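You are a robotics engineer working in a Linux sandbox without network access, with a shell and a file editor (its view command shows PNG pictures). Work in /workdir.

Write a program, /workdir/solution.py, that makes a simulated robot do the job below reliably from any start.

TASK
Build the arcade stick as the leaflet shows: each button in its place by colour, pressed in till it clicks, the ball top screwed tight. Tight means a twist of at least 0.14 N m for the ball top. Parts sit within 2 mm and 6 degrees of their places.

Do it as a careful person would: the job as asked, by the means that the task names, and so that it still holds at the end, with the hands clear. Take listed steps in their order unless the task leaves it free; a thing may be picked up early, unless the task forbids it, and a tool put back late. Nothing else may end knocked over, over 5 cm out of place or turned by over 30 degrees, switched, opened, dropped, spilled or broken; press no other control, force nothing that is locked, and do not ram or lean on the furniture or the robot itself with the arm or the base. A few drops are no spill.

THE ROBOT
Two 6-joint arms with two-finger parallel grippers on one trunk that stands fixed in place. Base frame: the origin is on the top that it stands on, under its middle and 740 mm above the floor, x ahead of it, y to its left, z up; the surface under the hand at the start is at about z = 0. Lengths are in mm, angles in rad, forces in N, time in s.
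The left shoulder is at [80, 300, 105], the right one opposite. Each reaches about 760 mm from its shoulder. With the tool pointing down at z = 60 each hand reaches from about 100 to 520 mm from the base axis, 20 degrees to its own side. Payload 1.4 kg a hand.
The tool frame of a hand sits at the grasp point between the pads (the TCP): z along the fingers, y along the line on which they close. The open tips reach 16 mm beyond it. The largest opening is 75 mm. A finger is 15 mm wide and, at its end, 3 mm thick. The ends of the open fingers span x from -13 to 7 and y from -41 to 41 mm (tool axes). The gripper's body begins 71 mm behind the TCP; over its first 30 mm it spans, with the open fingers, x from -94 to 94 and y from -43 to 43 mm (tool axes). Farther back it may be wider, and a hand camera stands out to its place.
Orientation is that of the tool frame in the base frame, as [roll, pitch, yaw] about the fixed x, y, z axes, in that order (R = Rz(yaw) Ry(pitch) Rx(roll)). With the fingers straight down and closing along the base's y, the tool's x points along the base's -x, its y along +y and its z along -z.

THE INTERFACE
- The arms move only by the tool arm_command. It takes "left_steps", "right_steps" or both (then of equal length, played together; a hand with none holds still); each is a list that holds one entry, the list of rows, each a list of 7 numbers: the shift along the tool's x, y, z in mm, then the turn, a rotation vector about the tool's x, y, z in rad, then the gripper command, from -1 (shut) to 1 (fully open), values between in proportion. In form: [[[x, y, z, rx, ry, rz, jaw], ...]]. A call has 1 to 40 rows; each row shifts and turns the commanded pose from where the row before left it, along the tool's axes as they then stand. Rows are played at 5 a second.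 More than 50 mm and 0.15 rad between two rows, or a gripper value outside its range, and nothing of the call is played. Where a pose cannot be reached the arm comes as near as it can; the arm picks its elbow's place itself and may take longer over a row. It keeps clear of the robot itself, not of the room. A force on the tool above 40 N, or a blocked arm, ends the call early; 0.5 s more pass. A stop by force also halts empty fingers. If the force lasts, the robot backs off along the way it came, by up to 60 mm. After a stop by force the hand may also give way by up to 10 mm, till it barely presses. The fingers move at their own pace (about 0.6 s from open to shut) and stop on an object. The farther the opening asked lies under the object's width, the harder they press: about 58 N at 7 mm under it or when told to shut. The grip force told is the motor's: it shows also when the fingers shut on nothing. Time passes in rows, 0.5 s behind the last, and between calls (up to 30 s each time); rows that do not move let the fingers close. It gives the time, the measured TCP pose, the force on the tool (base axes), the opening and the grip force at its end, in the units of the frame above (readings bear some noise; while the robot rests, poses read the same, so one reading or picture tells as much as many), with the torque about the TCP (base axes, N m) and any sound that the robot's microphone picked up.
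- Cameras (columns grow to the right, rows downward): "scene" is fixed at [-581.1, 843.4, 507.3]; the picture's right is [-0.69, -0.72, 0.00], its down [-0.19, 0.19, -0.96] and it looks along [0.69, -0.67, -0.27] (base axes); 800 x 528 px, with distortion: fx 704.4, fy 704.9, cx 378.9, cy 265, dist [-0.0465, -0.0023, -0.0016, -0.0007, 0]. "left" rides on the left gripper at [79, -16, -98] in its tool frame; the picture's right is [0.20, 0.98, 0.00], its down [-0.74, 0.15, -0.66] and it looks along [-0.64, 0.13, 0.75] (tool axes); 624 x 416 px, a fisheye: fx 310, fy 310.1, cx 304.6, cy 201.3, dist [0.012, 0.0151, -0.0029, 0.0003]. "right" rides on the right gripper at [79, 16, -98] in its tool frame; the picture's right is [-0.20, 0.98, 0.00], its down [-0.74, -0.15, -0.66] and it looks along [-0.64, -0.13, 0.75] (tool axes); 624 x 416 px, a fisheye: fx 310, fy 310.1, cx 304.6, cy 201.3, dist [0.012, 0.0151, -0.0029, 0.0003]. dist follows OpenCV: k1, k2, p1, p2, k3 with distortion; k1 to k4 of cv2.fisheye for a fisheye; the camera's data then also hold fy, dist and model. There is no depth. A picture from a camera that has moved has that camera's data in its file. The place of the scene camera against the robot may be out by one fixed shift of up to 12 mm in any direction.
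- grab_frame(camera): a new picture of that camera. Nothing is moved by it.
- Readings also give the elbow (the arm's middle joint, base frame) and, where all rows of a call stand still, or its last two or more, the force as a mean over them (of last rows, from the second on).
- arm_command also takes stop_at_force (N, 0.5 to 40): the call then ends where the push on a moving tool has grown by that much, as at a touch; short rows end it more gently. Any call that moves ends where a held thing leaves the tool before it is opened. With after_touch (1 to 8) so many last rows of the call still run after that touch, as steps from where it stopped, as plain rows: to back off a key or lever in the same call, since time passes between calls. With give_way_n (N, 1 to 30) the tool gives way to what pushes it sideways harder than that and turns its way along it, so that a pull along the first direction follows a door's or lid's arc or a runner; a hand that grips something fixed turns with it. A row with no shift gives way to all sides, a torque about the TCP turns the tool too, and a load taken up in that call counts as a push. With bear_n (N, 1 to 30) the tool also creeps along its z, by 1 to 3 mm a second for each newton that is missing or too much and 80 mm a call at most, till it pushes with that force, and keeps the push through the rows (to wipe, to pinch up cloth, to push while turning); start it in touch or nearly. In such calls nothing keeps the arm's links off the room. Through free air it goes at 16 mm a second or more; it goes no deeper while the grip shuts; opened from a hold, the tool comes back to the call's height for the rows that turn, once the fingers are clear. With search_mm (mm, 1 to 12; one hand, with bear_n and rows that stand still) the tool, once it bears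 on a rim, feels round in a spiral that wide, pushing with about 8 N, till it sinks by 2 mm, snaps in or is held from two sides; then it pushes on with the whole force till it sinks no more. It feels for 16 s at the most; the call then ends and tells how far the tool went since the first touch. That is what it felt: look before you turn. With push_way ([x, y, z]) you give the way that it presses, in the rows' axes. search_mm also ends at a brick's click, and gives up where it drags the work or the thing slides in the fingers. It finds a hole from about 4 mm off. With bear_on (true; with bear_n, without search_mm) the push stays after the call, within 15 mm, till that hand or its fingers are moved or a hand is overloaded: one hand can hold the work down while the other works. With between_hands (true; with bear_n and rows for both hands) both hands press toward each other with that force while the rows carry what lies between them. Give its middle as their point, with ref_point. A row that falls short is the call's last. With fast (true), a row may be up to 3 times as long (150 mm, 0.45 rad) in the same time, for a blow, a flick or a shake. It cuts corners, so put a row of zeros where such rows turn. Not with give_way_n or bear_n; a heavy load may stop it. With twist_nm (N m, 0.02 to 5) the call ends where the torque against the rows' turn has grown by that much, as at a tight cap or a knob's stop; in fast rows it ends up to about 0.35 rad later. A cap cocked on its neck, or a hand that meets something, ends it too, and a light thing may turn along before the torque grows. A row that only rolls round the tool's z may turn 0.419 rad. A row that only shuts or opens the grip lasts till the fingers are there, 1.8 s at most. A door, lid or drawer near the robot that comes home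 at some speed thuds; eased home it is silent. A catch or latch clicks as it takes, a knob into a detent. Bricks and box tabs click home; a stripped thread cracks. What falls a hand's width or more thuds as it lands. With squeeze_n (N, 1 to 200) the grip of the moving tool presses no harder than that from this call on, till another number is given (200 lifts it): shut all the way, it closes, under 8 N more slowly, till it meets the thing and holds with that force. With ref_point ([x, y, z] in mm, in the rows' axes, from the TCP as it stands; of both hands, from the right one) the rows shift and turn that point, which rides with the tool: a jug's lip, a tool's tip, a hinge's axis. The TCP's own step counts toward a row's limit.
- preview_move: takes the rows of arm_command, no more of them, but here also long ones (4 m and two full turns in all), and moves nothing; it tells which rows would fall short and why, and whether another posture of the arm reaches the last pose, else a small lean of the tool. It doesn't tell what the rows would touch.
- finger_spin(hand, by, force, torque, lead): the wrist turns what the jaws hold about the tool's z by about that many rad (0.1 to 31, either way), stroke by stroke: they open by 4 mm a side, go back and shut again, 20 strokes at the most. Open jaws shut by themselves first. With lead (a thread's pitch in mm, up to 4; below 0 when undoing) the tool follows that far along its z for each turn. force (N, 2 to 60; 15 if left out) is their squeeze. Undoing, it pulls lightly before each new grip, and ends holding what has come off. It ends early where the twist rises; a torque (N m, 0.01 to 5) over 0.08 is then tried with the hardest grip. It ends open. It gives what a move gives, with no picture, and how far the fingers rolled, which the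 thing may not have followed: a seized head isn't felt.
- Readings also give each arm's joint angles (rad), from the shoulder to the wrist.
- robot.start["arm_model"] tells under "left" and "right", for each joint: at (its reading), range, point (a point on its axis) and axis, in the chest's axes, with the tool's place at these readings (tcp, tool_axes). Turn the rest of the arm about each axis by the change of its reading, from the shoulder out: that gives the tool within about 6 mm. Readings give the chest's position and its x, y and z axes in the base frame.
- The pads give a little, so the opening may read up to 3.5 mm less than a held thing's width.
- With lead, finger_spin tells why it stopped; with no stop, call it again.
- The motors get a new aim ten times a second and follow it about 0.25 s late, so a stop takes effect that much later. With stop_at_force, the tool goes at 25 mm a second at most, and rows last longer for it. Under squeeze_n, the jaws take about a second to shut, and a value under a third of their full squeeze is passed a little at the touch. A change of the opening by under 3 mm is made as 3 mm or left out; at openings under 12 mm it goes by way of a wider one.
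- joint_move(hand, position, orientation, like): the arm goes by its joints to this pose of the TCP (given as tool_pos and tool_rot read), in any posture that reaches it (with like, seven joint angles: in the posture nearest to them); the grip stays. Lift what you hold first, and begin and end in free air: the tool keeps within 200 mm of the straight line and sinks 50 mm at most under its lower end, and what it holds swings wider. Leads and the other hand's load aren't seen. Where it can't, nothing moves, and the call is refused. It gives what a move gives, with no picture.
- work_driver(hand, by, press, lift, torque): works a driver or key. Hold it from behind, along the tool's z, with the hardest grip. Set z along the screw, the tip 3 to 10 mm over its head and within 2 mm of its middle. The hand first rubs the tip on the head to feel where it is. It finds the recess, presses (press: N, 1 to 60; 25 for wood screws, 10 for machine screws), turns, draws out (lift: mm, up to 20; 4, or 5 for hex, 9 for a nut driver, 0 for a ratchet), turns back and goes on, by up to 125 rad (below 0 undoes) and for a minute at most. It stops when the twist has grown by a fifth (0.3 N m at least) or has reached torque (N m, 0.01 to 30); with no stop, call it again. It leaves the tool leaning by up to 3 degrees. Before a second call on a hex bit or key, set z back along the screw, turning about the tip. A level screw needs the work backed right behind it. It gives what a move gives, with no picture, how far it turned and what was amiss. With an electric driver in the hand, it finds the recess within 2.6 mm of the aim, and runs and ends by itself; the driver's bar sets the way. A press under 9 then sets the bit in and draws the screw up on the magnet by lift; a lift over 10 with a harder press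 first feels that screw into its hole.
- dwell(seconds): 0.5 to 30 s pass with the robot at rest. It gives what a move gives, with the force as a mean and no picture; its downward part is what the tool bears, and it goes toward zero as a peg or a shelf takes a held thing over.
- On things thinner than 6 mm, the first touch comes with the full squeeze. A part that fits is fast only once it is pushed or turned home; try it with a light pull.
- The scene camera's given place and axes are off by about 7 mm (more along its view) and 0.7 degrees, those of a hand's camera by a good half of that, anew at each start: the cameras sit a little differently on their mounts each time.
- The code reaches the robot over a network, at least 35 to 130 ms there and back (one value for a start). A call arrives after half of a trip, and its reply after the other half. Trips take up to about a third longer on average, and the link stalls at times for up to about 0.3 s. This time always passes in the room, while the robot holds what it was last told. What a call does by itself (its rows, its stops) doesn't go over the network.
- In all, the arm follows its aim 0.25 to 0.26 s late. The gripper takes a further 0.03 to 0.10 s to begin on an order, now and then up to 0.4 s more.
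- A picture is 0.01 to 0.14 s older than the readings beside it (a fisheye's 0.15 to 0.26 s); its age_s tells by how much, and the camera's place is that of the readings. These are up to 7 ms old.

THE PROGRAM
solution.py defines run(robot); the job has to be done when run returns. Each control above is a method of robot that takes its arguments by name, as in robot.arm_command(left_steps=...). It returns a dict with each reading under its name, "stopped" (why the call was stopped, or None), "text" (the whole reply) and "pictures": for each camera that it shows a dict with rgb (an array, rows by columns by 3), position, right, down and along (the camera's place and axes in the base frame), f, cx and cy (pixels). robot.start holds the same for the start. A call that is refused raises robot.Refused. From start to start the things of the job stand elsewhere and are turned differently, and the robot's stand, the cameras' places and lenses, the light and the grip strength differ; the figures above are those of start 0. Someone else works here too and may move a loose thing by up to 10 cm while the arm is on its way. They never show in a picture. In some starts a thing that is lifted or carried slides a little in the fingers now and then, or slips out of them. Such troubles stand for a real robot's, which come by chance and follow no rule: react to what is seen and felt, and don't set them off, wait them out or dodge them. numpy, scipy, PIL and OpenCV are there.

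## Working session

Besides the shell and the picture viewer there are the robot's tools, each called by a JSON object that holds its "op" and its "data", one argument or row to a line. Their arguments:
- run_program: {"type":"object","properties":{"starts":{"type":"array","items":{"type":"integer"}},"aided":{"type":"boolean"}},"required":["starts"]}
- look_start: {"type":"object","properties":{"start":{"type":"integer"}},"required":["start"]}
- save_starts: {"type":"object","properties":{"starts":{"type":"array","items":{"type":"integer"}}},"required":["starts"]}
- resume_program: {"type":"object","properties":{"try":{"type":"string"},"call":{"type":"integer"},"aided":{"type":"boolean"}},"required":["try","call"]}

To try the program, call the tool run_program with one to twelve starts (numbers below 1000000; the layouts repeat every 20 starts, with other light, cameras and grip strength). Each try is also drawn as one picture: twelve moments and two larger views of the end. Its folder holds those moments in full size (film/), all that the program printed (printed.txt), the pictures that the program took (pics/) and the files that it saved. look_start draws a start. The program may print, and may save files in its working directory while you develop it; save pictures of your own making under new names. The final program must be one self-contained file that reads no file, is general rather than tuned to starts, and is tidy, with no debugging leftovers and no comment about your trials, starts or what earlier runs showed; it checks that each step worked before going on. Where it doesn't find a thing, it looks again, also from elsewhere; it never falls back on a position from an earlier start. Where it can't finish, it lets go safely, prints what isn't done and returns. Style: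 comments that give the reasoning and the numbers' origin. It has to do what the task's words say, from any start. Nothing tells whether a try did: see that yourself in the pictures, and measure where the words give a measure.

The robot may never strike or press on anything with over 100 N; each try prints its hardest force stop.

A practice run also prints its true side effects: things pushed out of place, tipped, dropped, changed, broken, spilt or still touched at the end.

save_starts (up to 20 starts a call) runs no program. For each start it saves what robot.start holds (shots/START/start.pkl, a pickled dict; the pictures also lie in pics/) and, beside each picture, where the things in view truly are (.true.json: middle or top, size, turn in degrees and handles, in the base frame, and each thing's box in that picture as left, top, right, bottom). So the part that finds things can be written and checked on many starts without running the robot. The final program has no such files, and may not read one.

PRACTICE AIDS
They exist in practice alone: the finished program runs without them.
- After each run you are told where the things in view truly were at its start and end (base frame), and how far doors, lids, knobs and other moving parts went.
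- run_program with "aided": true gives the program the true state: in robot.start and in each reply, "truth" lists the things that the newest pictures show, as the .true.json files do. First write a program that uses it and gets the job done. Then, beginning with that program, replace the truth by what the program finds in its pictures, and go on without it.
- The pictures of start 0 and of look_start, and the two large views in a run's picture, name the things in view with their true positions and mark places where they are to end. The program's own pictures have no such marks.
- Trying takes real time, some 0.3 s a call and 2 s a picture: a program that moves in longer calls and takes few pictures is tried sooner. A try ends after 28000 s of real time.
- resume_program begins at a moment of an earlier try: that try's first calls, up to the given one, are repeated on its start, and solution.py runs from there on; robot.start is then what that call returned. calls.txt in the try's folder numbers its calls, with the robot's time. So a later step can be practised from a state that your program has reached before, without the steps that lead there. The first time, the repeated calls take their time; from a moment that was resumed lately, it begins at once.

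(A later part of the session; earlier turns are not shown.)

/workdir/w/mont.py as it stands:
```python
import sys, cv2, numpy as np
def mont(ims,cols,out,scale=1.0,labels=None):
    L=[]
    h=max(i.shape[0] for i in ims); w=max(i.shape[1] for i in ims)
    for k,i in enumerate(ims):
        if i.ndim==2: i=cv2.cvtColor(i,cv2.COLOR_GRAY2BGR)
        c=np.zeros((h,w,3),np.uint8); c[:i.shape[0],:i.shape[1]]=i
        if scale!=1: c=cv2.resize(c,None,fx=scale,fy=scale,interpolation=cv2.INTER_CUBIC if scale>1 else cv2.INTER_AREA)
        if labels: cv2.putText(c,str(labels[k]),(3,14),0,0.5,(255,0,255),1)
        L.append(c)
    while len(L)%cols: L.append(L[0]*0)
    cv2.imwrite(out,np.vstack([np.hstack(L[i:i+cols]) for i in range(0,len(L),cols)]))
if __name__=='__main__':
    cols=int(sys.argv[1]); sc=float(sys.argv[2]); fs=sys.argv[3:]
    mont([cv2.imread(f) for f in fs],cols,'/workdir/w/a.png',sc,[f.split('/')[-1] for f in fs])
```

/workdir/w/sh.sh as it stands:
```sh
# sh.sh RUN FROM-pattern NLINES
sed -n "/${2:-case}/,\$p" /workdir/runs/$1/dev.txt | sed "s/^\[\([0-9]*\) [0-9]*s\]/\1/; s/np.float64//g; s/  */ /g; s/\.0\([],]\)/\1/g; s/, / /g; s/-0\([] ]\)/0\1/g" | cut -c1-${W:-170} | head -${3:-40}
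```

{"op": "run_program", "data": {
  "starts": [0,6,13,14],
  "aided": true
}}

```text
start 0: the program ran to its end; ended at 568 s after 427 calls; force stops 0; side effects: none; picture: runs/011_start0/film.png
truly, at the start (base frame, mm): dust washer middle [245.0, 206.0, 12.0], turned -90.0 degrees; teal button middle [497.0, 108.0, 19.0], turned -38.0 degrees; yellow button middle [379.0, -302.0, 20.0], turned 8.0 degrees; red button middle [320.0, 256.0, 20.0], turned 73.0 degrees; purple button middle [305.0, -204.0, 20.0], turned -90.0 degrees; red button middle [451.0, -229.0, 20.0], turned -147.0 degrees; purple button middle [488.0, 242.0, 20.0], turned 60.0 degrees; yellow button middle [240.0, -348.0, 18.0], turned -6.0 degrees; teal button middle [403.0, 187.0, 20.0], turned 64.0 degrees; small white button middle [388.0, 244.0, 20.0], turned -18.0 degrees; small white button middle [547.0, -372.0, 16.0], turned -42.0 degrees; ball top middle [370.0, -204.0, 21.0], turned -90.0 degrees; microfibre cloth middle [335.0, 462.0, 15.0], its own corners [[419.0, 430.0, 9.0], [357.0, 485.0, 1.0], [215.0, 510.0, 1.0], [357.0, 359.0, 1.0]], 26% lying open; arcade stick case middle [350.0, -14.0, 48.0], turned -90.0 degrees; arcade kit mat middle [350.0, -14.0, 7.0], turned -90.0 degrees; arcade stick leaflet middle [625.0, -14.0, 133.0], turned -90.0 degrees
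truly, at the end (base frame, mm): shaft sleeve middle [196.0, 156.0, 6.0], turned 91.0 degrees; dust washer middle [245.0, 206.0, 12.0], turned -90.0 degrees; teal button middle [497.0, 108.0, 19.0], turned -38.0 degrees; yellow button middle [367.0, -47.0, 48.0], turned 98.0 degrees; red button middle [313.0, -10.0, 48.0], turned 58.0 degrees; purple button middle [360.0, -121.0, 48.0], turned -75.0 degrees; red button middle [367.0, -84.0, 48.0], turned -132.0 degrees; purple button middle [488.0, 242.0, 20.0], turned 60.0 degrees; yellow button middle [240.0, -348.0, 18.0], turned -6.0 degrees; teal button middle [354.0, -10.0, 48.0], turned 34.0 degrees; small white button middle [416.0, -30.0, 48.0], turned -48.0 degrees; small white button middle [416.0, 8.0, 48.0], turned -55.0 degrees; ball top middle [370.0, -204.0, 21.0], turned -90.0 degrees; microfibre cloth middle [335.0, 462.0, 15.0], its own corners [[419.0, 430.0, 9.0], [357.0, 485.0, 1.0], [215.0, 510.0, 1.0], [357.0, 359.0, 1.0]], 26% lying open
purple button: none is to be seen where a hand can take it
purple button: none is to be seen where a hand can take it
purple button: none is to be seen where a hand can take it
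purple button: none is to be seen where a hand can take it
purple button: none is to be seen where a hand can take it
purple button: none is to be seen where a hand can take it
purple button: none is to be seen where a hand can take it
purple button: none is to be seen where a hand can take it
purple button: none is to be seen where a hand can take it
Stopped: too many tries. Not done: purple button, yellow button, teal button, shaft sleeve, dust washer, ball top.

start 6: the program ran to its end; ended at 765 s after 492 calls; force stops 0; side effects: none; picture: runs/011_start6/film.png
truly, at the start (base frame, mm): shaft sleeve middle [201.0, 356.0, 13.0], turned 73.0 degrees; dust washer middle [245.0, 306.0, 12.0], turned -90.0 degrees; teal button middle [496.0, 186.0, 19.0], turned -150.0 degrees; yellow button middle [392.0, -219.0, 20.0], turned 171.0 degrees; red button middle [305.0, 341.0, 20.0], turned -90.0 degrees; purple button middle [305.0, -104.0, 20.0], turned -90.0 degrees; red button middle [435.0, -104.0, 20.0], turned -90.0 degrees; purple button middle [435.0, 341.0, 20.0], turned -90.0 degrees; yellow button middle [283.0, -216.0, 20.0], turned 78.0 degrees; teal button middle [365.0, 276.0, 20.0], turned -90.0 degrees; small white button middle [370.0, 341.0, 20.0], turned -90.0 degrees; small white button middle [557.0, -193.0, 16.0], turned 12.0 degrees; ball top middle [370.0, -104.0, 21.0], turned -90.0 degrees; arcade stick case middle [350.0, 86.0, 48.0], turned -90.0 degrees; arcade kit mat middle [350.0, 86.0, 7.0], turned -90.0 degrees; microfibre cloth middle [335.0, 562.0, 15.0], its own corners [[419.0, 530.0, 9.0], [357.0, 585.0, 1.0], [215.0, 610.0, 1.0], [357.0, 459.0, 1.0]], 26% lying open
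truly, at the end (base frame, mm): shaft sleeve middle [346.0, 174.0, 69.0], turned -12.0 degrees; dust washer middle [347.0, 173.0, 79.0], turned -136.0 degrees; teal button middle [319.0, -21.0, 48.0], turned -132.0 degrees; yellow button middle [367.0, 53.0, 48.0], turned 139.0 degrees; red button middle [367.0, 16.0, 48.0], turned -150.0 degrees; purple button middle [360.0, -21.0, 48.0], turned -75.0 degrees; red button middle [313.0, 90.0, 48.0], turned -28.0 degrees; purple button middle [326.0, 53.0, 48.0], turned -165.0 degrees; yellow button middle [326.0, 16.0, 48.0], turned 34.0 degrees; teal button middle [354.0, 90.0, 48.0], turned -105.0 degrees; small white button middle [416.0, 108.0, 48.0], turned -152.0 degrees; small white button middle [416.0, 70.0, 48.0], turned -22.0 degrees; ball top middle [370.0, -104.0, 21.0], turned -90.0 degrees; microfibre cloth middle [335.0, 562.0, 15.0], its own corners [[419.0, 530.0, 9.0], [357.0, 585.0, 1.0], [215.0, 610.0, 1.0], [357.0, 459.0, 1.0]], 26% lying open; arcade stick case middle [350.0, 86.0, 48.0], turned -90.0 degrees; arcade kit mat middle [350.0, 86.0, 7.0], turned -90.0 degrees
dust washer: it is not seen in its place
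dust washer: the right arm stopped: stopped in row 12 (right hand): the arm was blocked (forearm on something outside); the commanded pose is now the measured one
Stopped: the right arm stopped: out of reach. Not done: dust washer, ball top.
k()
    ~~~~~~~~~~~~~^^
  File "solution.py", line 1095, in park
    self.play(self.spaced([*self.fold(), self.folded(0.5 * self.side)]))
    ~~~~~~~~~^^^^^^^^^^^^^^^^^^^^^^^^^^^^^^^^^^^^^^^^^^^^^^^^^^^^^^^^^^^
  File "solution.py", line 344, in play
    raise Trouble(f"the {self.name} arm stopped: {self.reply['stopped'] or 'out of reach'}")
<run_path>.Trouble: the right arm stopped: out of reach

start 13: the program ran to its end; ended at 557 s after 379 calls; force stops 0; side effects: none; picture: runs/011_start13/film.png
truly, at the start (base frame, mm): shaft sleeve middle [324.0, 203.0, 17.0], turned 26.0 degrees; dust washer middle [245.0, 256.0, 12.0], turned -90.0 degrees; teal button middle [430.0, 226.0, 20.0], turned -90.0 degrees; yellow button middle [370.0, -219.0, 20.0], turned -90.0 degrees; red button middle [261.0, 331.0, 20.0], turned 11.0 degrees; purple button middle [305.0, -154.0, 20.0], turned -90.0 degrees; red button middle [435.0, -154.0, 20.0], turned -90.0 degrees; purple button middle [468.0, 304.0, 20.0], turned -100.0 degrees; yellow button middle [249.0, -248.0, 20.0], turned -90.0 degrees; teal button middle [365.0, 226.0, 20.0], turned -90.0 degrees; small white button middle [370.0, 320.0, 20.0], turned -17.0 degrees; small white button middle [421.0, -248.0, 20.0], turned 87.0 degrees; ball top middle [370.0, -154.0, 21.0], turned -90.0 degrees; microfibre cloth middle [335.0, 512.0, 15.0], its own corners [[419.0, 480.0, 9.0], [357.0, 535.0, 1.0], [215.0, 560.0, 1.0], [357.0, 409.0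, 1.0]], 26% lying open; arcade stick case middle [350.0, 36.0, 48.0], turned -90.0 degrees; arcade kit mat middle [350.0, 36.0, 7.0], turned -90.0 degrees
truly, at the end (base frame, mm): shaft sleeve middle [324.0, 203.0, 17.0], turned 26.0 degrees; dust washer middle [245.0, 256.0, 12.0], turned -90.0 degrees; teal button middle [319.0, -71.0, 48.0], turned -105.0 degrees; yellow button middle [326.0, -34.0, 48.0], turned -30.0 degrees; red button middle [367.0, -34.0, 48.0], turned -41.0 degrees; purple button middle [326.0, 3.0, 48.0], turned -60.0 degrees; red button middle [313.0, 40.0, 48.0], turned -45.0 degrees; purple button middle [360.0, -71.0, 48.0], turned -114.0 degrees; yellow button middle [367.0, 3.0, 48.0], turned -90.0 degrees; teal button middle [354.0, 40.0, 48.0], turned -135.0 degrees; small white button middle [416.0, 58.0, 48.0], turned -31.0 degrees; small white button middle [416.0, 20.0, 48.0], turned 110.0 degrees; ball top middle [370.0, -154.0, 21.0], turned -90.0 degrees; microfibre cloth middle [335.0, 512.0, 15.0], its own corners [[419.0, 480.0, 9.0], [357.0, 535.0, 1.0], [215.0, 560.0, 1.0], [357.0, 409.0, 1.0]], 26% lying open
yellow button: the panel is not to be seen
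shaft sleeve: the right arm stopped: stopped in row 3 (right hand): the arm was blocked (forearm on something outside); the commanded pose is now the measured one
Stopped: the right arm stopped: stopped in row 3 (right hand): the arm was blocked; the commanded pose is now the measured one. Not done: shaft sleeve, dust washer, ball top.
f.spaced([*self.fold(), self.folded(0.5 * self.side)]))
    ~~~~~~~~~^^^^^^^^^^^^^^^^^^^^^^^^^^^^^^^^^^^^^^^^^^^^^^^^^^^^^^^^^^^
  File "solution.py", line 344, in play
    raise Trouble(f"the {self.name} arm stopped: {self.reply['stopped'] or 'out of reach'}")
<run_path>.Trouble: the right arm stopped: stopped in row 3 (right hand): the arm was blocked; the commanded pose is now the measured one

start 14: the program ran to its end; ended at 930 s after 605 calls; force stops 0; side effects: none; picture: runs/011_start14/film.png
truly, at the start (base frame, mm): shaft sleeve middle [144.0, 235.0, 6.0], turned 85.0 degrees; dust washer middle [195.0, 206.0, 12.0], turned -90.0 degrees; teal button middle [446.0, 197.0, 19.0], turned -97.0 degrees; yellow button middle [313.0, -285.0, 20.0], turned 43.0 degrees; red button middle [272.0, 251.0, 20.0], turned 56.0 degrees; purple button middle [257.0, -221.0, 20.0], turned 71.0 degrees; red button middle [430.0, -157.0, 20.0], turned -121.0 degrees; purple button middle [434.0, 288.0, 20.0], turned 162.0 degrees; yellow button middle [222.0, -311.0, 20.0], turned -64.0 degrees; teal button middle [325.0, 205.0, 20.0], turned 5.0 degrees; small white button middle [347.0, 304.0, 20.0], turned -153.0 degrees; small white button middle [431.0, -314.0, 20.0], turned 47.0 degrees; ball top middle [320.0, -204.0, 21.0], turned -90.0 degrees; microfibre cloth middle [285.0, 462.0, 15.0], its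 own corners [[369.0, 430.0, 9.0], [307.0, 485.0, 1.0], [165.0, 510.0, 1.0], [307.0, 359.0, 1.0]], 26% lying open; arcade stick case middle [300.0, -14.0, 48.0], turned -90.0 degrees; arcade kit mat middle [300.0, -14.0, 7.0], turned -90.0 degrees
truly, at the end (base frame, mm): shaft sleeve middle [144.0, 235.0, 6.0], turned 85.0 degrees; dust washer middle [195.0, 206.0, 12.0], turned -90.0 degrees; teal button middle [269.0, -121.0, 48.0], turned 142.0 degrees; yellow button middle [317.0, -47.0, 48.0], turned 72.0 degrees; red button middle [317.0, -84.0, 48.0], turned 11.0 degrees; purple button middle [310.0, -121.0, 48.0], turned 57.0 degrees; red button middle [263.0, -10.0, 48.0], turned -56.0 degrees; purple button middle [276.0, -47.0, 48.0], turned 148.0 degrees; yellow button middle [276.0, -84.0, 48.0], turned 26.0 degrees; teal button middle [304.0, -10.0, 48.0], turned -41.0 degrees; small white button middle [366.0, 8.0, 48.0], turned 162.0 degrees; small white button middle [366.0, -30.0, 48.0], turned 123.0 degrees; ball top middle [320.0, -204.0, 21.0], turned -90.0 degrees; microfibre cloth middle [285.0, 462.0, 15.0], its own corners [[369.0, 430.0, 9.0], [307.0, 485.0, 1.0], [165.0, 510.0, 1.0], [307.0, 359.0, 1.0]], 26% lying open
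purple button: held as it is, it cannot be brought to its place
red button: held as it is, it cannot be brought to its place
teal button: the panel is not to be seen
teal button: it is not seen in its place
shaft sleeve: none is to be seen where a hand can take it
shaft sleeve: none is to be seen where a hand can take it
shaft sleeve: none is to be seen where a hand can take it
shaft sleeve: none is to be seen where a hand can take it
shaft sleeve: none is to be seen where a hand can take it
shaft sleeve: none is to be seen where a hand can take it
shaft sleeve: none is to be seen where a hand can take it
shaft sleeve: none is to be seen where a hand can take it
shaft sleeve: none is to be seen where a hand can take it
Stopped: too many tries. Not done: shaft sleeve, dust washer, ball top.
```

```bash
cd /workdir; for s in 0 6 13 14; do W=330 sh w/sh.sh 011_start$s case 4; tail -1 runs/011_start$s/dev.txt; done; sh w/sh.sh 011_start0 "purple button 7" 5; sh w/sh.sh 011_start13 "== shaft" 8;  sh w/sh.sh 011_start6 "== shaft" 40; sh w/sh.sh 011_start14 "== shaft" 3
```

```text
59 case [347.8 -15.8 56] leaflet [179.7 1.1 -56] 0.0 true None clutter 69 spots 322
59 left [-6 9 0 5 24 -3 0 1 3 5 10 0] [3.1 -2.4 1.1] [2 -17]
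59 right [10 7 -1 -6 -45 16 0 0 1 6 3 1] [-3.1 2.4 -0.1] [-1 -15]
59 parts 23 [('white ' 242 201.0) ('shaft ' 195 148.0) ('dust w' 243 203.0) ('teal b' 496 105.0) ('teal b' 401 185.0) ('red bu' 317 256.0) ('white ' 387 242.0) ('purple' 490 239.0) ('purple' 302 -209.0) ('shaft ' 504 88.0) ('dust w' 510 89.0) ('red bu' 451 -231.0) ('ball t' 367 -206.0) ('yellow' 377 -303.0) ('shaft ' 554 -232.0)
[427 689s] END 567.9
59 case [350.9 84.8 56] leaflet [179.1 3.6 -56] -1.0 true None clutter 45 spots 328
59 left [-4 4 1 5 12 -22 0 1 3 5 6 0] [5.7 -1.7 1.1] [2 -14]
59 right [12 4 -12 -15 -47 -8 0 1 1 6 6 0] [-5.7 1.7 -0.4] [-1 -11]
59 parts 16 [('teal b' 501 183.0) ('white ' 249 302.0) ('teal b' 367 273.0) ('red bu' 305 341.0) ('purple' 438 340.0) ('white ' 372 340.0) ('dust w' 247 305.0) ('shaft ' 203 357.0) ('yellow' 282 -219.0) ('red bu' 437 -104.0) ('purple' 304 -103.0) ('ball t' 369 -105.0) ('yellow' 393 -220.0) ('white ' 561 -193.0) ('shaft ' 557 -13
[492 865s] END 765.1
59 case [342.8 39 56] leaflet [177 -17.9 -56] 1.0 true None clutter 52 spots 339
59 left [3 3 8 51 19 80 0 1 2 4 9 0] [5.3 4.1 0] [3 -10]
59 right [4 9 -6 -5 38 -10 0 1 2 4 12 0] [-5.3 -4.1 0.8] [-2 -13]
59 parts 14 [('white ' 238 256.0) ('teal b' 360 226.0) ('teal b' 421 229.0) ('dust w' 236 257.0) ('red bu' 249 334.0) ('purple' 460 308.0) ('white ' 361 323.0) ('ball t' 364 -150.0) ('yellow' 242 -244.0) ('yellow' 365 -214.0) ('red bu' 430 -146.0) ('purple' 297 -151.0) ('white ' 417 -241.0) ('white ' 175 -149.0)]
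[379 667s] END 557.2
59 case [292.6 -18.9 56] leaflet [187.2 18.7 -56] 0.0 true None clutter 52 spots 315
59 left [-5 2 0 19 -20 6 0 1 3 4 11 0] [2.9 -0.3 0.1] [7 -15]
59 right [9 6 2 23 -66 -16 0 0 2 7 5 0] [-2.9 0.3 0.6] [-4 -11]
59 parts 15 [('shaft ' 142 226.0) ('dust w' 190 201.0) ('teal b' 444 190.0) ('red bu' 264 247.0) ('purple' 432 280.0) ('white ' 343 298.0) ('teal b' 321 191.0) ('yellow' 302 -291.0) ('red bu' 423 -161.0) ('purple' 245 -224.0) ('ball t' 310 -208.0) ('yellow' 208 -316.0) ('white ' 423 -321.0) ('shaft ' 544 -221.0) ('shaft ' 426 -3
[605 1012s] END 929.9
311 ===== purple button 7 t 428.2
311 travel L [482 242 67] pitch 0.30 roll 0.00 j6 -0.1 slack 0.63
313 meas v313 d162 True 94 0.84 [484 241 22] tilt 0/0 err [-3 0.5 1.8]
313 travel L [479 242 70] pitch 0.30 roll 0.00 j6 -0.1 slack 0.63
315 meas v315 d166 True 47 0.62 [486 241 19] tilt 3/0 err [0 0.8 -0.5]
373 ===== shaft sleeve None t 544.6
373 meas v328 d307 False 2 0.43 [433 -548 12] tilt 64/0 err [301.6 -701 -4.5]
374 travel R [428 -545 55] pitch 0.50 roll 0.00 j6 0.1 slack 0.95
376 meas v376 d192 True 13 0.57 [457 -567 21] tilt 82/0 err [470.2 -630 3.9]
376 travel R [445 -566 57] pitch 0.84 roll 0.00 j6 0.4 slack 1.16
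377 > arm_command {} [418.5 -524.5 83.4] F [2.4 0.1 0.5] M [0.05 0.04 -0.01] w 26.9 0.0 ['the right forearm leant on something up to 20 N' 'stops so far: 1' 'stopped in r
377 TROUBLE in travel the right arm stopped: stopped in row 3 (right hand): the arm was blocked (forearm on something outside); the commanded pose is now the measured one
377 recover
368 ===== shaft sleeve None t 585.6
368 meas v12 d372 True 52 0.93 [204 357 12] tilt 3/0 err [-1 0.7 -0.5]
368 meas v37 d436 True 32 0.72 [546 -114 1] tilt 89/0 err [-568.4 -121.3 -12.2]
368 meas v92 d475 True 24 0.64 [518 174 17] tilt 91/0 err [2.2 -363.1 4.4]
368 meas v205 d221 True 16 0.65 [280 -209 18] tilt 86/0 err [528.2 -214.5 4.8]
368 travel L [202 353 56] pitch 0.30 roll 0.00 j6 0.7 slack 0.55
370 meas v370 d154 True 47 0.88 [202 359 13] tilt 1/0 err [2.4 2.4 -0.1]
370 travel L [200 355 56] pitch 0.30 roll 0.00 j6 0.7 slack 0.55
372 meas v372 d154 True 45 0.86 [203 358 13] tilt 1/0 err [2 1.7 -0.1]
374 meas v374 d127 True 48 0.89 [201 354 16] tilt 4/0 err [-2.4 0.8 3]
375 grip 11.7 [2.3 0 8] [-0.3 0 -0.96] F [-0.3 -0.3 0]
376 insert
376 travel L [347 173 123] pitch 0.30 roll 0.00 j6 -0.1 slack 0.53
378 loc 0.31 foot [-1.7 2.3 11.9] slid [0 -0.2 0.4] tilt 0/0 err [-3.3 -0.8 2.4] Fz 0.1
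380 loc 0.63 foot [1.3 0.3 7.7] slid [0 -0.5 1.7] tilt 0/1 err [-2.7 -0.8 3.2] Fz -0.7
382 loc 0.58 foot [-0.8 -0.4 3.7] slid [0 -0.5 1.7] tilt 0/0 err [-3 -0.5 3.2] Fz 0.8
384 loc 0.67 foot [0.1 -0.3 4.8] slid [0 -0.5 1.5] tilt 0/1 err [-3.1 -0.8 3.3] Fz 0.8
386 loc 0.77 foot [2.5 -0.1 1.4] slid [0 -0.2 1.1] tilt 2/5 err [-3.2 -0.8 1.9] Fz 16.9
388 loc 0.63 foot [1.3 -0.1 4] slid [0 -0.2 1.1] tilt 1/7 err [-1.9 -0.7 1.4] Fz -1.4
390 loc 0.80 foot [-4.3 -0.3 5.1] slid [0 -0.2 1.2] tilt 1/8 err [-2.8 -0.6 1.6] Fz 0.5
392 loc 0.67 foot [-3.2 0.3 5] slid [0 -0.2 1.2] tilt 0/7 err [-2.8 -0.7 1.5] Fz -1.0
394 loc 0.63 foot [-2.7 -0.2 5.9] slid [0 -0.2 1.2] tilt 0/7 err [-2.7 -0.2 1.4] Fz 1.0
396 loc 0.73 foot [-0.9 0.1 -5.6] slid [0 -0.2 1.2] tilt 0/7 err [-1.8 -0.4 1.9] Fz 0.4
399 travel L [340 177 129] pitch 0.30 roll 0.00 j6 -0.1 slack 0.51
401 in_place True [-4. 88. 13.]
401 ===== dust washer None t 630.1
401 meas v321 d162 False 11 0.47 [523 185 1] tilt 30/0 err [206.3 219.2 -11.2]
401 meas v370 d144 True 75 0.87 [246 308 13] tilt 1/0 err [1.4 2.4 0.6]
401 travel L [241 307 55] pitch 0.20 roll 0.00 j6 0.2 slack 0.62
403 meas v403 d155 True 82 0.92 [247 307 13] tilt 0/0 err [0.1 1.4 0.7]
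405 meas v405 d133 True 75 0.87 [248 306 12] tilt 1/0 err [0.8 0.5 0.2]
406 grip 34.3 [-3 0 12.1] [-0.2 0 -0.98] F [-0.4 0.2 1.1]
407 insert
407 travel L [343 176 113] pitch 0.20 roll 0.00 j6 -0.1 slack 0.45
409 loc 0.57 foot [-0.4 -0.7 15.4] slid [0 -0.4 2.4] tilt 0/0 err [-3.2 0 2.2] Fz 1.1
411 loc 0.55 foot [-1.5 0.7 5.3] slid [0 0.4 2.9] tilt 0/1 err [-3.3 -0.2 3.1] Fz 0.3
413 loc 0.49 foot [0.5 -0.2 5.6] slid [0 -0.1 2.7] tilt 0/0 err [-3.1 0 2.4] Fz 1.7
415 loc 0.53 foot [0.8 -1.3 -6.5] slid [0 -0.6 2.5] tilt 0/0 err [-3.3 -0.2 2.3] Fz 6.8
418 travel L [342 177 130] pitch 0.30 roll 0.00 j6 -0.1 slack 0.50
420 in_place False [-3. 87. 23.]
487 ===== shaft sleeve None t 772.8
487 meas v4 d382 True 38 0.79 [140 227 16] tilt 24/90 err [2.1 4.5 10.5]
487 meas v138 d194 True 18 0.58 [307 -208 21] tilt 99/90 err [54.9 -467.5 15.1]
```

```bash
cd /workdir; ls runs/011_start13/film; python3 w/mont.py 2 0.9 $(ls runs/011_start13/film/* | tail -2) $(ls runs/011_start6/film/* | tail -2)
```

```text
00_0s.png
01_25s.png
02_55s.png
03_80s.png
04_111s.png
05_144s.png
06_195s.png
07_242s.png
08_302s.png
09_376s.png
10_466s.png
11_557s.png
```

View /workdir/w/a.png

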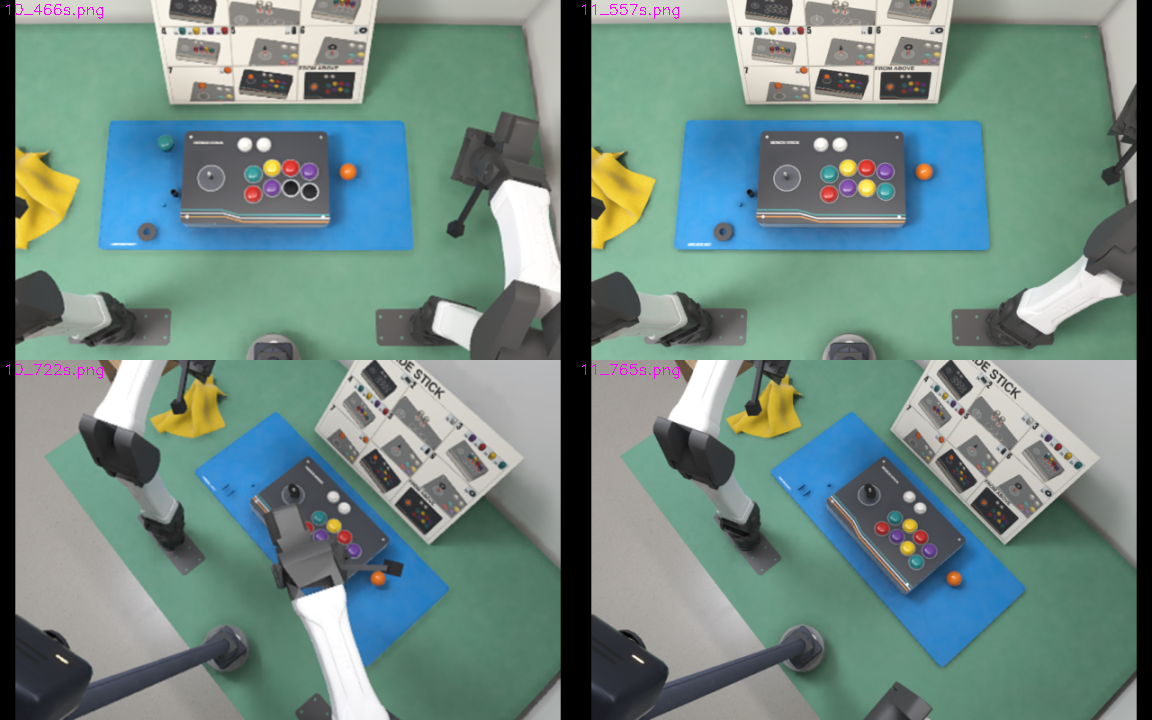

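```bash
cd /workdir && ls && wc -l src/*.py && cat src/10_geometry.py src/20_view.py src/30_arm.py
```

```text
build.py
pics
runs
shots
solution.py
src
start0
w
   63 src/10_geometry.py
  123 src/20_view.py
  207 src/30_arm.py
  178 src/40_case.py
  196 src/50_shapes.py
  162 src/60_bench.py
  233 src/70_hand.py
  286 src/80_job.py
 1448 total
from collections import namedtuple

import cv2
import numpy as np
from scipy.spatial.transform import Rotation

# --------------------------------------------------------------------------------------------------
# Geometry. Poses are 4 x 4 matrices, lengths are mm and angles rad.
# --------------------------------------------------------------------------------------------------
X, Y, UP = np.eye(3)
DOWNWARD = np.diag([-1.0, 1.0, -1.0])  # the tool's axes with the fingers straight down
inv, norm = np.linalg.inv, np.linalg.norm


def unit(v):
    return v / np.maximum(norm(v, axis=-1, keepdims=True), 1e-9)


def rot(vector):
    return cv2.Rodrigues(np.asarray(vector, float))[0]


def frame(rotation=np.eye(3), place=(0, 0, 0)):
    pose = np.eye(4)
    pose[:3, :3], pose[:3, 3] = rotation, place
    return pose


def apply(pose, points):
    return np.asarray(points, float) @ pose[:3, :3].T + pose[:3, 3]


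def shifted(pose, shift):
    return frame(pose[:3, :3], pose[:3, 3] + shift)


def twist(step):
    """The pose that a shift and a rotation vector stand for."""
    return frame(rot(step[3:6]), step[:3])


def step_between(a, b):
    """The shift and rotation vector, in a's axes, that lead from pose a to pose b."""
    step = inv(a) @ b
    return np.r_[step[:3, 3], Rotation.from_matrix(step[:3, :3]).as_rotvec()]


def angle_between(a, b):
    return np.arctan2(norm(np.cross(a, b)), np.dot(a, b))


def tilt_to(axis):
    """The least rotation that takes UP to the axis."""
    return rot(unit(np.cross(UP, axis) + 1e-8 * X) * angle_between(UP, axis))


def level(heading):
    heading = np.asarray(heading, float)
    return np.stack([np.cos(heading), np.sin(heading), 0 * heading], -1)


def circle(count):
    return level(np.arange(count) * 2 * np.pi / count)
# --------------------------------------------------------------------------------------------------
# Pictures, and the fit of known edges to them
# --------------------------------------------------------------------------------------------------
GAMMA = 2.2


class View:
    """A hand camera's fisheye picture. `pose` is the camera's pose in the base frame."""

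    def __init__(self, picture, opening):
        self.light = cv2.GaussianBlur((np.asarray(picture["rgb"], np.float32) / 255) ** GAMMA, (0, 0), 0.7)
        self.rgb = 255 * self.light ** (1 / GAMMA)
        self.focal = np.array([picture["f"], picture.get("fy", picture["f"])], float)
        self.centre = np.array([picture["cx"], picture["cy"]], float)
        self.bending = np.r_[np.asarray(picture["dist"], float)[3::-1], 1.0]
        self.size = np.array(self.rgb.shape[1::-1])
        self.opening = opening
        hue, saturation, value = cv2.split(cv2.cvtColor(self.rgb, cv2.COLOR_RGB2HSV))
        # Saturation is damped in the dark, where it is mostly grain. Brightness is told against that of
        # the picture's coloured parts, the table and the mat, so that the exposure drops out.
        saturation *= value / np.maximum(value, 80)
        self.tones = hue, saturation, value / np.median(np.r_[self.rgb[..., 1][saturation > 0.25], 100])
        self.pose = self.tool = np.eye(4)

    def place(self, tool, mount):
        self.tool, self.pose = tool, tool @ mount
        return self

    def lens(self, points):
        """Pixels of points given in the camera's axes."""
        off = np.maximum(np.hypot(points[..., 0], points[..., 1]), 1e-9)
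        angle = np.arctan2(off, points[..., 2])
        bent = angle * np.polyval(self.bending, np.minimum(angle, 1.5) ** 2)
        return points[..., :2] * (bent / off)[..., None] * self.focal + self.centre

    def project(self, points):
        return self.lens(apply(inv(self.pose), points))

    def rays(self, pixels):
        flat = (np.asarray(pixels, float) - self.centre) / self.focal
        angle = bent = norm(flat, axis=-1, keepdims=True)
        for _ in range(5):
            angle = bent / np.polyval(self.bending, angle ** 2)
        return np.concatenate([unit(flat) * np.sin(angle), np.cos(angle)], -1) @ self.pose[:3, :3].T

    def on_level(self, pixels, height):
        """Where the pixels' rays meet a level plane; very far away for rays that do not fall."""
        rays = self.rays(pixels)
        return self.pose[:3, 3] + rays * (height - self.pose[2, 3]) / np.minimum(rays[..., 2:], -1e-3)

    def inside(self, pixels, border=3):
        return np.all((pixels >= border) & (pixels < self.size - 1 - border), -1)


def sample(image, pixels):
    pixels = np.asarray(pixels, np.float32)
    return cv2.remap(image, pixels[..., 0], pixels[..., 1], cv2.INTER_CUBIC, borderMode=cv2.BORDER_REPLICATE)


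def brighter(before, after):
    return after.max(-1) - before.max(-1)


def whiter(before, after):
    return after.min(-1) - before.min(-1)


def find_edges(view, pixels, normals, reach, contrast):
    """How far along each normal the best edge lies (px), and its contrast; nearer edges are preferred."""
    offsets, rows = np.arange(-reach - 2.5, reach + 2.51, 0.5), np.arange(len(pixels))
    light = np.maximum(sample(view.light, pixels[:, None] + offsets[None, :, None] * normals[:, None]), 0)
    colours, steps, offsets = 255 * light ** (1 / GAMMA), light[:, 4:] - light[:, :-4], offsets[2:-2]
    strength = contrast(colours[:, :-4], colours[:, 4:])
    rough = 3 + np.argmax((strength * (1 - 0.5 * (offsets / reach) ** 2))[:, 3:-3], 1)
    # The lens blurs light, not grey levels, in which bright things look half a pixel too large.
    rise = np.sum(steps * steps[rows, rough][:, None], -1)
    best = rough - 2 + np.argmax(rise[rows[:, None], rough[:, None] + np.arange(-2, 3)], 1)
    low, peak, high = (rise[rows, best + k] for k in (-1, 0, 1))
    vertex = np.clip(0.5 * (low - high) / np.minimum(low - 2 * peak + high, -1e-12), -1, 1)
    return offsets[best] + 0.5 * vertex, strength[rows, rough]


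class Fit:
    """Fits the pose of a rigid thing, in the camera's axes, to the edges of one picture.

    edges(pose) gives, in the thing's own axes, the points of its visible edges, their tangents and
    the side that they face, and the contrast function that is high across them. `spread` tells how far
    (mm and rad, along the guess's axes) the pose may lie from the guess; `reaches` are the search
    lengths (px) of the rounds.
    """
    LEAST_CONTRAST = 10  # grey levels over two pixels, about three times the cameras' grain
    EDGE_ERROR = 0.8     # px; more than one edge's scatter, since neighbouring edges err together

    def __init__(self, view, edges, guess, spread, reaches, start=None):
        self.pose = guess if start is None else start
        self.found, self.share = 0, 0.0
        prior = np.diag(np.asarray(spread, float) ** -2)
        self.knowledge = np.zeros((6, 6))
        for reach in reaches:
            points, tangents, facing, contrast = edges(self.pose)
            if len(points) < 8:
                self.found, self.share = 0, 0.0
                return
            pixels = view.lens(apply(self.pose, points))
            normals = unit(view.lens(apply(self.pose, points + 0.05 * tangents)) - pixels)[:, ::-1] * [-1, 1]
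            outward = view.lens(apply(self.pose, points + 0.05 * facing)) - pixels
            normals *= np.sign(np.sum(normals * outward, 1))[:, None]
            offsets, strength = find_edges(view, pixels, normals, reach, contrast)
            seen = pixels + offsets[:, None] * normals
            usable = (strength > self.LEAST_CONTRAST) & view.inside(pixels)

            def misses(pose):
                return np.sum((view.lens(apply(pose, points)) - seen) * normals, 1)

            for _ in range(3):
                miss = misses(self.pose)
                slope = np.stack([misses(self.pose @ twist(d)) - miss for d in 1e-4 * np.eye(6)], 1) / 1e-4
                weight = usable / (1 + (miss / (0.3 * reach)) ** 2) ** 2 / self.EDGE_ERROR ** 2
                self.knowledge = slope.T @ (slope * weight[:, None])
                pull = slope.T @ (weight * miss) + prior @ step_between(guess, self.pose)
                self.pose = self.pose @ twist(-np.linalg.solve(self.knowledge + prior, pull))
            self.found = int(np.sum(usable & (np.abs(misses(self.pose)) < 1)))
            self.share = self.found / max(np.sum(view.inside(pixels)), 1)
# --------------------------------------------------------------------------------------------------
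# The arm
# --------------------------------------------------------------------------------------------------
# Link sizes, reduced from robot.start["arm_model"]: a turning base, three pitch joints in one plane,
# a sideways wrist joint, and the roll, whose axis passes 44 mm in front of the TCP.
SHOULDER_OUT, UPPER_ARM, FOREARM, FOREARM_CRANK, WRIST_DROP = 20.0, 264.0, 252.2, 0.2402, 74.0
WRIST_TO_TCP = np.array([44.0, 0.0, 166.3])
FULL_OPENING = 75.0

# Corners of one finger in tool axes (y from its pad), triangulated from the hand cameras: the outer
# side from root to tip, the two ends of the tip, and the root of the sloping front edge.
FINGER = np.array([[5.5, 27.1, -58.6], [5.4, 7.6, -11.7], [5.1, 2.7, 16.3], [5.1, -0.5, 14.5],
                   [-10.1, -0.3, 11.6], [-67.0, 3.4, -52.6]])


class Trouble(Exception):
    """A step did not work; the text says what was seen or felt."""


class Arm:
    """One arm. Its motors' angles are read; its links lie off them by offsets and sag that are fitted here."""

    def __init__(self, robot, name):
        self.robot, self.name, self.reply = robot, name, robot.start
        self.side = 1 if name == "left" else -1
        model = robot.start["arm_model"][name]
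        self.base = np.array(model["point"][0]) * [1, 1, 0] + [0, 0, robot.start["chest position"][2]]
        limits = np.array(model["range"], float)[[0, 1, 3, 4, 5, 6]]
        limits[0] = np.sort(-self.side * limits[0])
        limits[2, 0] = FOREARM_CRANK + 0.35  # the elbow keeps off its stretched posture
        limits[4] -= np.pi / 2
        self.limits = limits
        self.errors = np.zeros(18)  # joint offsets, sag per N m, and the shift and tilt of the arm's foot
        self.mount = np.eye(4)      # the camera in tool axes
        self.aim = self.read()      # where the motors are taken to be
        self.lead = np.zeros(6)     # how far their command runs ahead of that, to make up for friction
        self.jaw = FULL_OPENING
        self.snaps = 0              # how many have been heard during this arm's moves

    # ---- kinematics

    def chain(self, q):
        """The tool's pose, and each joint's axis and a point on it."""
        out, across = level(q[0]), level(q[0] + np.pi / 2)
        points = [self.base, self.base + SHOULDER_OUT * out]
        for length, lean in ((UPPER_ARM, q[1]), (FOREARM, q[1] + q[2] - FOREARM_CRANK), (WRIST_DROP, sum(q[1:4]))):
            points.append(points[-1] + length * (np.sin(lean) * out + np.cos(lean) * UP))
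        wrist = rot(q[0] * UP) @ rot((sum(q[1:4]) - np.pi) * Y) @ rot(q[4] * X)
        tool = wrist @ rot(q[5] * UP) @ DOWNWARD
        axes = [UP, across, across, across, wrist[:, 0], wrist[:, 2]]
        return frame(tool, points[-1] + tool @ WRIST_TO_TCP), np.array(axes), np.array(points + points[-1:])

    def solve(self, tools):
        """The joint angles for tool poses, elbow up; the elbow is stretched for those too far away."""
        axes = tools[..., :3, :3]
        x, y, z = np.moveaxis(tools[..., :3, 3] - axes @ WRIST_TO_TCP - self.base, -1, 0)
        turn = np.arctan2(y, x)
        m = np.stack([level(turn), level(turn + np.pi / 2), 0 * level(turn) + UP], -2) @ axes @ DOWNWARD
        pitch = np.arctan2(m[..., 0, 2], m[..., 2, 2])
        out, up = np.hypot(x, y) - SHOULDER_OUT + WRIST_DROP * np.sin(pitch), z + WRIST_DROP * np.cos(pitch)
        cosine = (out ** 2 + up ** 2 - UPPER_ARM ** 2 - FOREARM ** 2) / (2 * UPPER_ARM * FOREARM)
        bend = np.arccos(np.clip(cosine, -1, 1))
        shoulder = np.arctan2(out, up) - np.arctan2(FOREARM * np.sin(bend), UPPER_ARM + FOREARM * np.cos(bend))
        elbow = bend + FOREARM_CRANK
        return np.stack([turn, shoulder, elbow, np.pi + pitch - shoulder - elbow,
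                         -np.arcsin(np.clip(m[..., 1, 2], -1, 1)), np.arctan2(m[..., 1, 0], m[..., 1, 1])], -1)

    def weight_torques(self, q):
        """N m that the arm's own weight puts on the joints. Rough masses do: the sag is fitted."""
        tool, axes, points = self.chain(q)
        centres = np.array([(points[1] + points[2]) / 2, (points[2] + points[3]) / 2, points[4],
                            apply(tool, [-44, 0, -130]), apply(tool, [-35, 0, -80])])
        weights = np.array([14.5, 9.5, 4.5, 4.0, 7.0]) * (np.arange(5) >= np.arange(6)[:, None] - 1)
        levers = weights @ centres - weights.sum(1)[:, None] * points
        return (axes[:, 1] * levers[:, 0] - axes[:, 0] * levers[:, 1]) / 1000

    def stand(self, errors):
        """The move that takes the whole arm from where it should stand to where it does."""
        return frame(place=self.base) @ twist(errors[12:]) @ frame(place=-self.base)

    def true_tool(self, motors, errors=None):
        errors = self.errors if errors is None else errors
        links = motors + errors[:6] + errors[6:12] * self.weight_torques(motors)
        return self.stand(errors) @ self.chain(links)[0]

    def motors_for(self, tool):
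        links = self.solve(inv(self.stand(self.errors)) @ tool)
        motors = links - self.errors[:6]
        return motors - self.errors[6:12] * self.weight_torques(motors)

    def slack(self, motors):
        """How far the nearest joint is from its limit."""
        return np.minimum(motors - self.limits[:, 0], self.limits[:, 1] - motors).min(-1)

    def room(self, tools):
        """The slack at many tool poses at once, the sag left out."""
        return self.slack(self.solve(inv(self.stand(self.errors)) @ tools) - self.errors[:6])

    # ---- readings

    def reading(self, key):
        return np.array(self.reply[f"{self.name}_{key}"], float)

    def read_tool(self):
        return frame(Rotation.from_euler("xyz", self.reading("tool_rot")).as_matrix(), self.reading("tool_pos"))

    def read(self):
        return self.solve(self.read_tool())

    @property
    def tool(self):
        return self.true_tool(self.aim)

    @property
    def opening(self):
        return float(self.reading("gripper_width"))

    def look(self):
        picture = self.robot.grab_frame(camera=self.name)["pictures"][self.name]
        return View(picture, self.opening).place(self.tool, self.mount)

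    def find_mount(self, picture):
        """The camera sits some mm off its given place; the outline of the open fingers tells where."""
        view = View(picture, self.opening)
        axes = Rotation.from_matrix(np.transpose([picture[k] for k in ("right", "down", "along")])).as_matrix()
        guess = inv(frame(axes, picture["position"])) @ self.read_tool()
        points, tangents, facing = [], [], []
        for sign in (1, -1):
            corners = (FINGER + view.opening / 2 * Y) * [1, sign, 1]
            sides = [sign * Y, sign * Y, UP, -sign * Y, -sign * Y]
            for a, b, count, side in zip(corners, corners[1:], (12, 10, 2, 4, 14), sides):
                for share in np.linspace(0.12, 0.88, count) if count > 2 else (0.4, 0.6):
                    points.append(a + share * (b - a))
                    tangents.append(unit(b - a))
                    facing.append(side)
        edges = np.array(points), np.array(tangents), np.array(facing), brighter
        fit = Fit(view, lambda pose: edges, guess, [8] * 3 + [0.01] * 3, (16, 14, 10, 6, 4, 2, 2))
        self.mount = inv(fit.pose)
        return fit.share > 0.7

    # ---- motion

    def play(self, path, **options):
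        """Play one row for each set of motor angles."""
        for first in range(0, len(path), 40):
            piece = path[first:first + 40]
            poses = [self.chain(q + self.lead)[0] for q in [self.aim, *piece]]
            jaw = 2 * self.jaw / FULL_OPENING - 1
            rows = [[*map(float, step_between(a, b)), jaw] for a, b in zip(poses, poses[1:])]
            self.reply = self.robot.arm_command(**{f"{self.name}_steps": [rows]}, **options)
            self.snaps += "snap" in self.reply["text"] or "click" in self.reply["text"]
            if self.reply["stopped"] or "out of reach" in self.reply["text"]:
                self.aim, self.lead = self.read(), np.zeros(6)
                raise Trouble(f"the {self.name} arm stopped: {self.reply['stopped'] or 'out of reach'}")
            self.aim = piece[-1]

    def spaced(self, postures, pace=36.0):
        """Rows through the postures, straight in joint space, with at most `pace` mm of travel in each."""
        path, last = [], self.aim
        for q in postures:
            if self.slack(q) < -0.02:
                raise Trouble(f"a pose is out of the {self.name} arm's reach")
            poses = [self.chain(last + share * (q - last))[0] for share in np.linspace(0, 1, 5)]
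            steps = np.array([step_between(a, b) for a, b in zip(poses, poses[1:])])
            # A turn counts as its arc at 330 mm, the ratio of a row's limits (50 mm, 0.15 rad).
            length = 4 * max(norm(steps[:, :3], axis=1).max(), 330 * norm(steps[:, 3:], axis=1).max())
            count = int(length / pace) + 1
            path += [last + (q - last) * (k + 1) / count for k in range(count)]
            last = q
        return path

    def line(self, tool, pace):
        """Rows along the straight line to a tool pose."""
        start = self.tool
        step = step_between(start, tool)
        count = int(max(norm(step[:3]), 330 * norm(step[3:])) / pace) + 1
        shortfall = self.aim - self.motors_for(start)
        path = [self.motors_for(start @ twist(step * (k + 1) / count)) + shortfall for k in range(count)]
        if min(map(self.slack, path)) < -0.03:
            raise Trouble(f"a line leaves the {self.name} arm's reach")
        return path

    def slide(self, tool, pace=10.0, **options):
        self.play(self.line(tool, pace), **options)

    def settle(self, tool, route=()):
        """Come down on a pose with every joint turning the way it turns in a further descent.

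        Friction and play leave each joint up to 0.01 rad behind its command. Ending every approach
        alike makes that lag repeat, so what one picture shows can be corrected by the next approach.
        """
        goal = self.motors_for(tool)
        back = goal - self.motors_for(shifted(tool, -8 * UP))
        back[[0, 4, 5]] = 0.014, -0.024, 0.024
        back[1:4] = np.sign(back[1:4]) * np.maximum(np.abs(back[1:4]), [0.012, 0.016, 0.022])
        away = np.clip(goal + back, *self.limits.T)
        self.play(self.spaced([*route, away]) + [goal + (away - goal) * share for share in (1, 0.6, 0.3, 0.12, 0, 0)])
        self.take_reading()

    def take_reading(self):
        self.aim, self.lead = self.read(), self.aim + self.lead - self.read()
        if np.abs(self.lead).max() > 0.035:  # more than friction explains: the robot has set the command anew
            self.lead = np.zeros(6)

    def set_jaw(self, opening, squeeze=200):
        self.jaw = float(np.clip(opening, 0, FULL_OPENING))
        self.play([self.aim], squeeze_n=squeeze)
```

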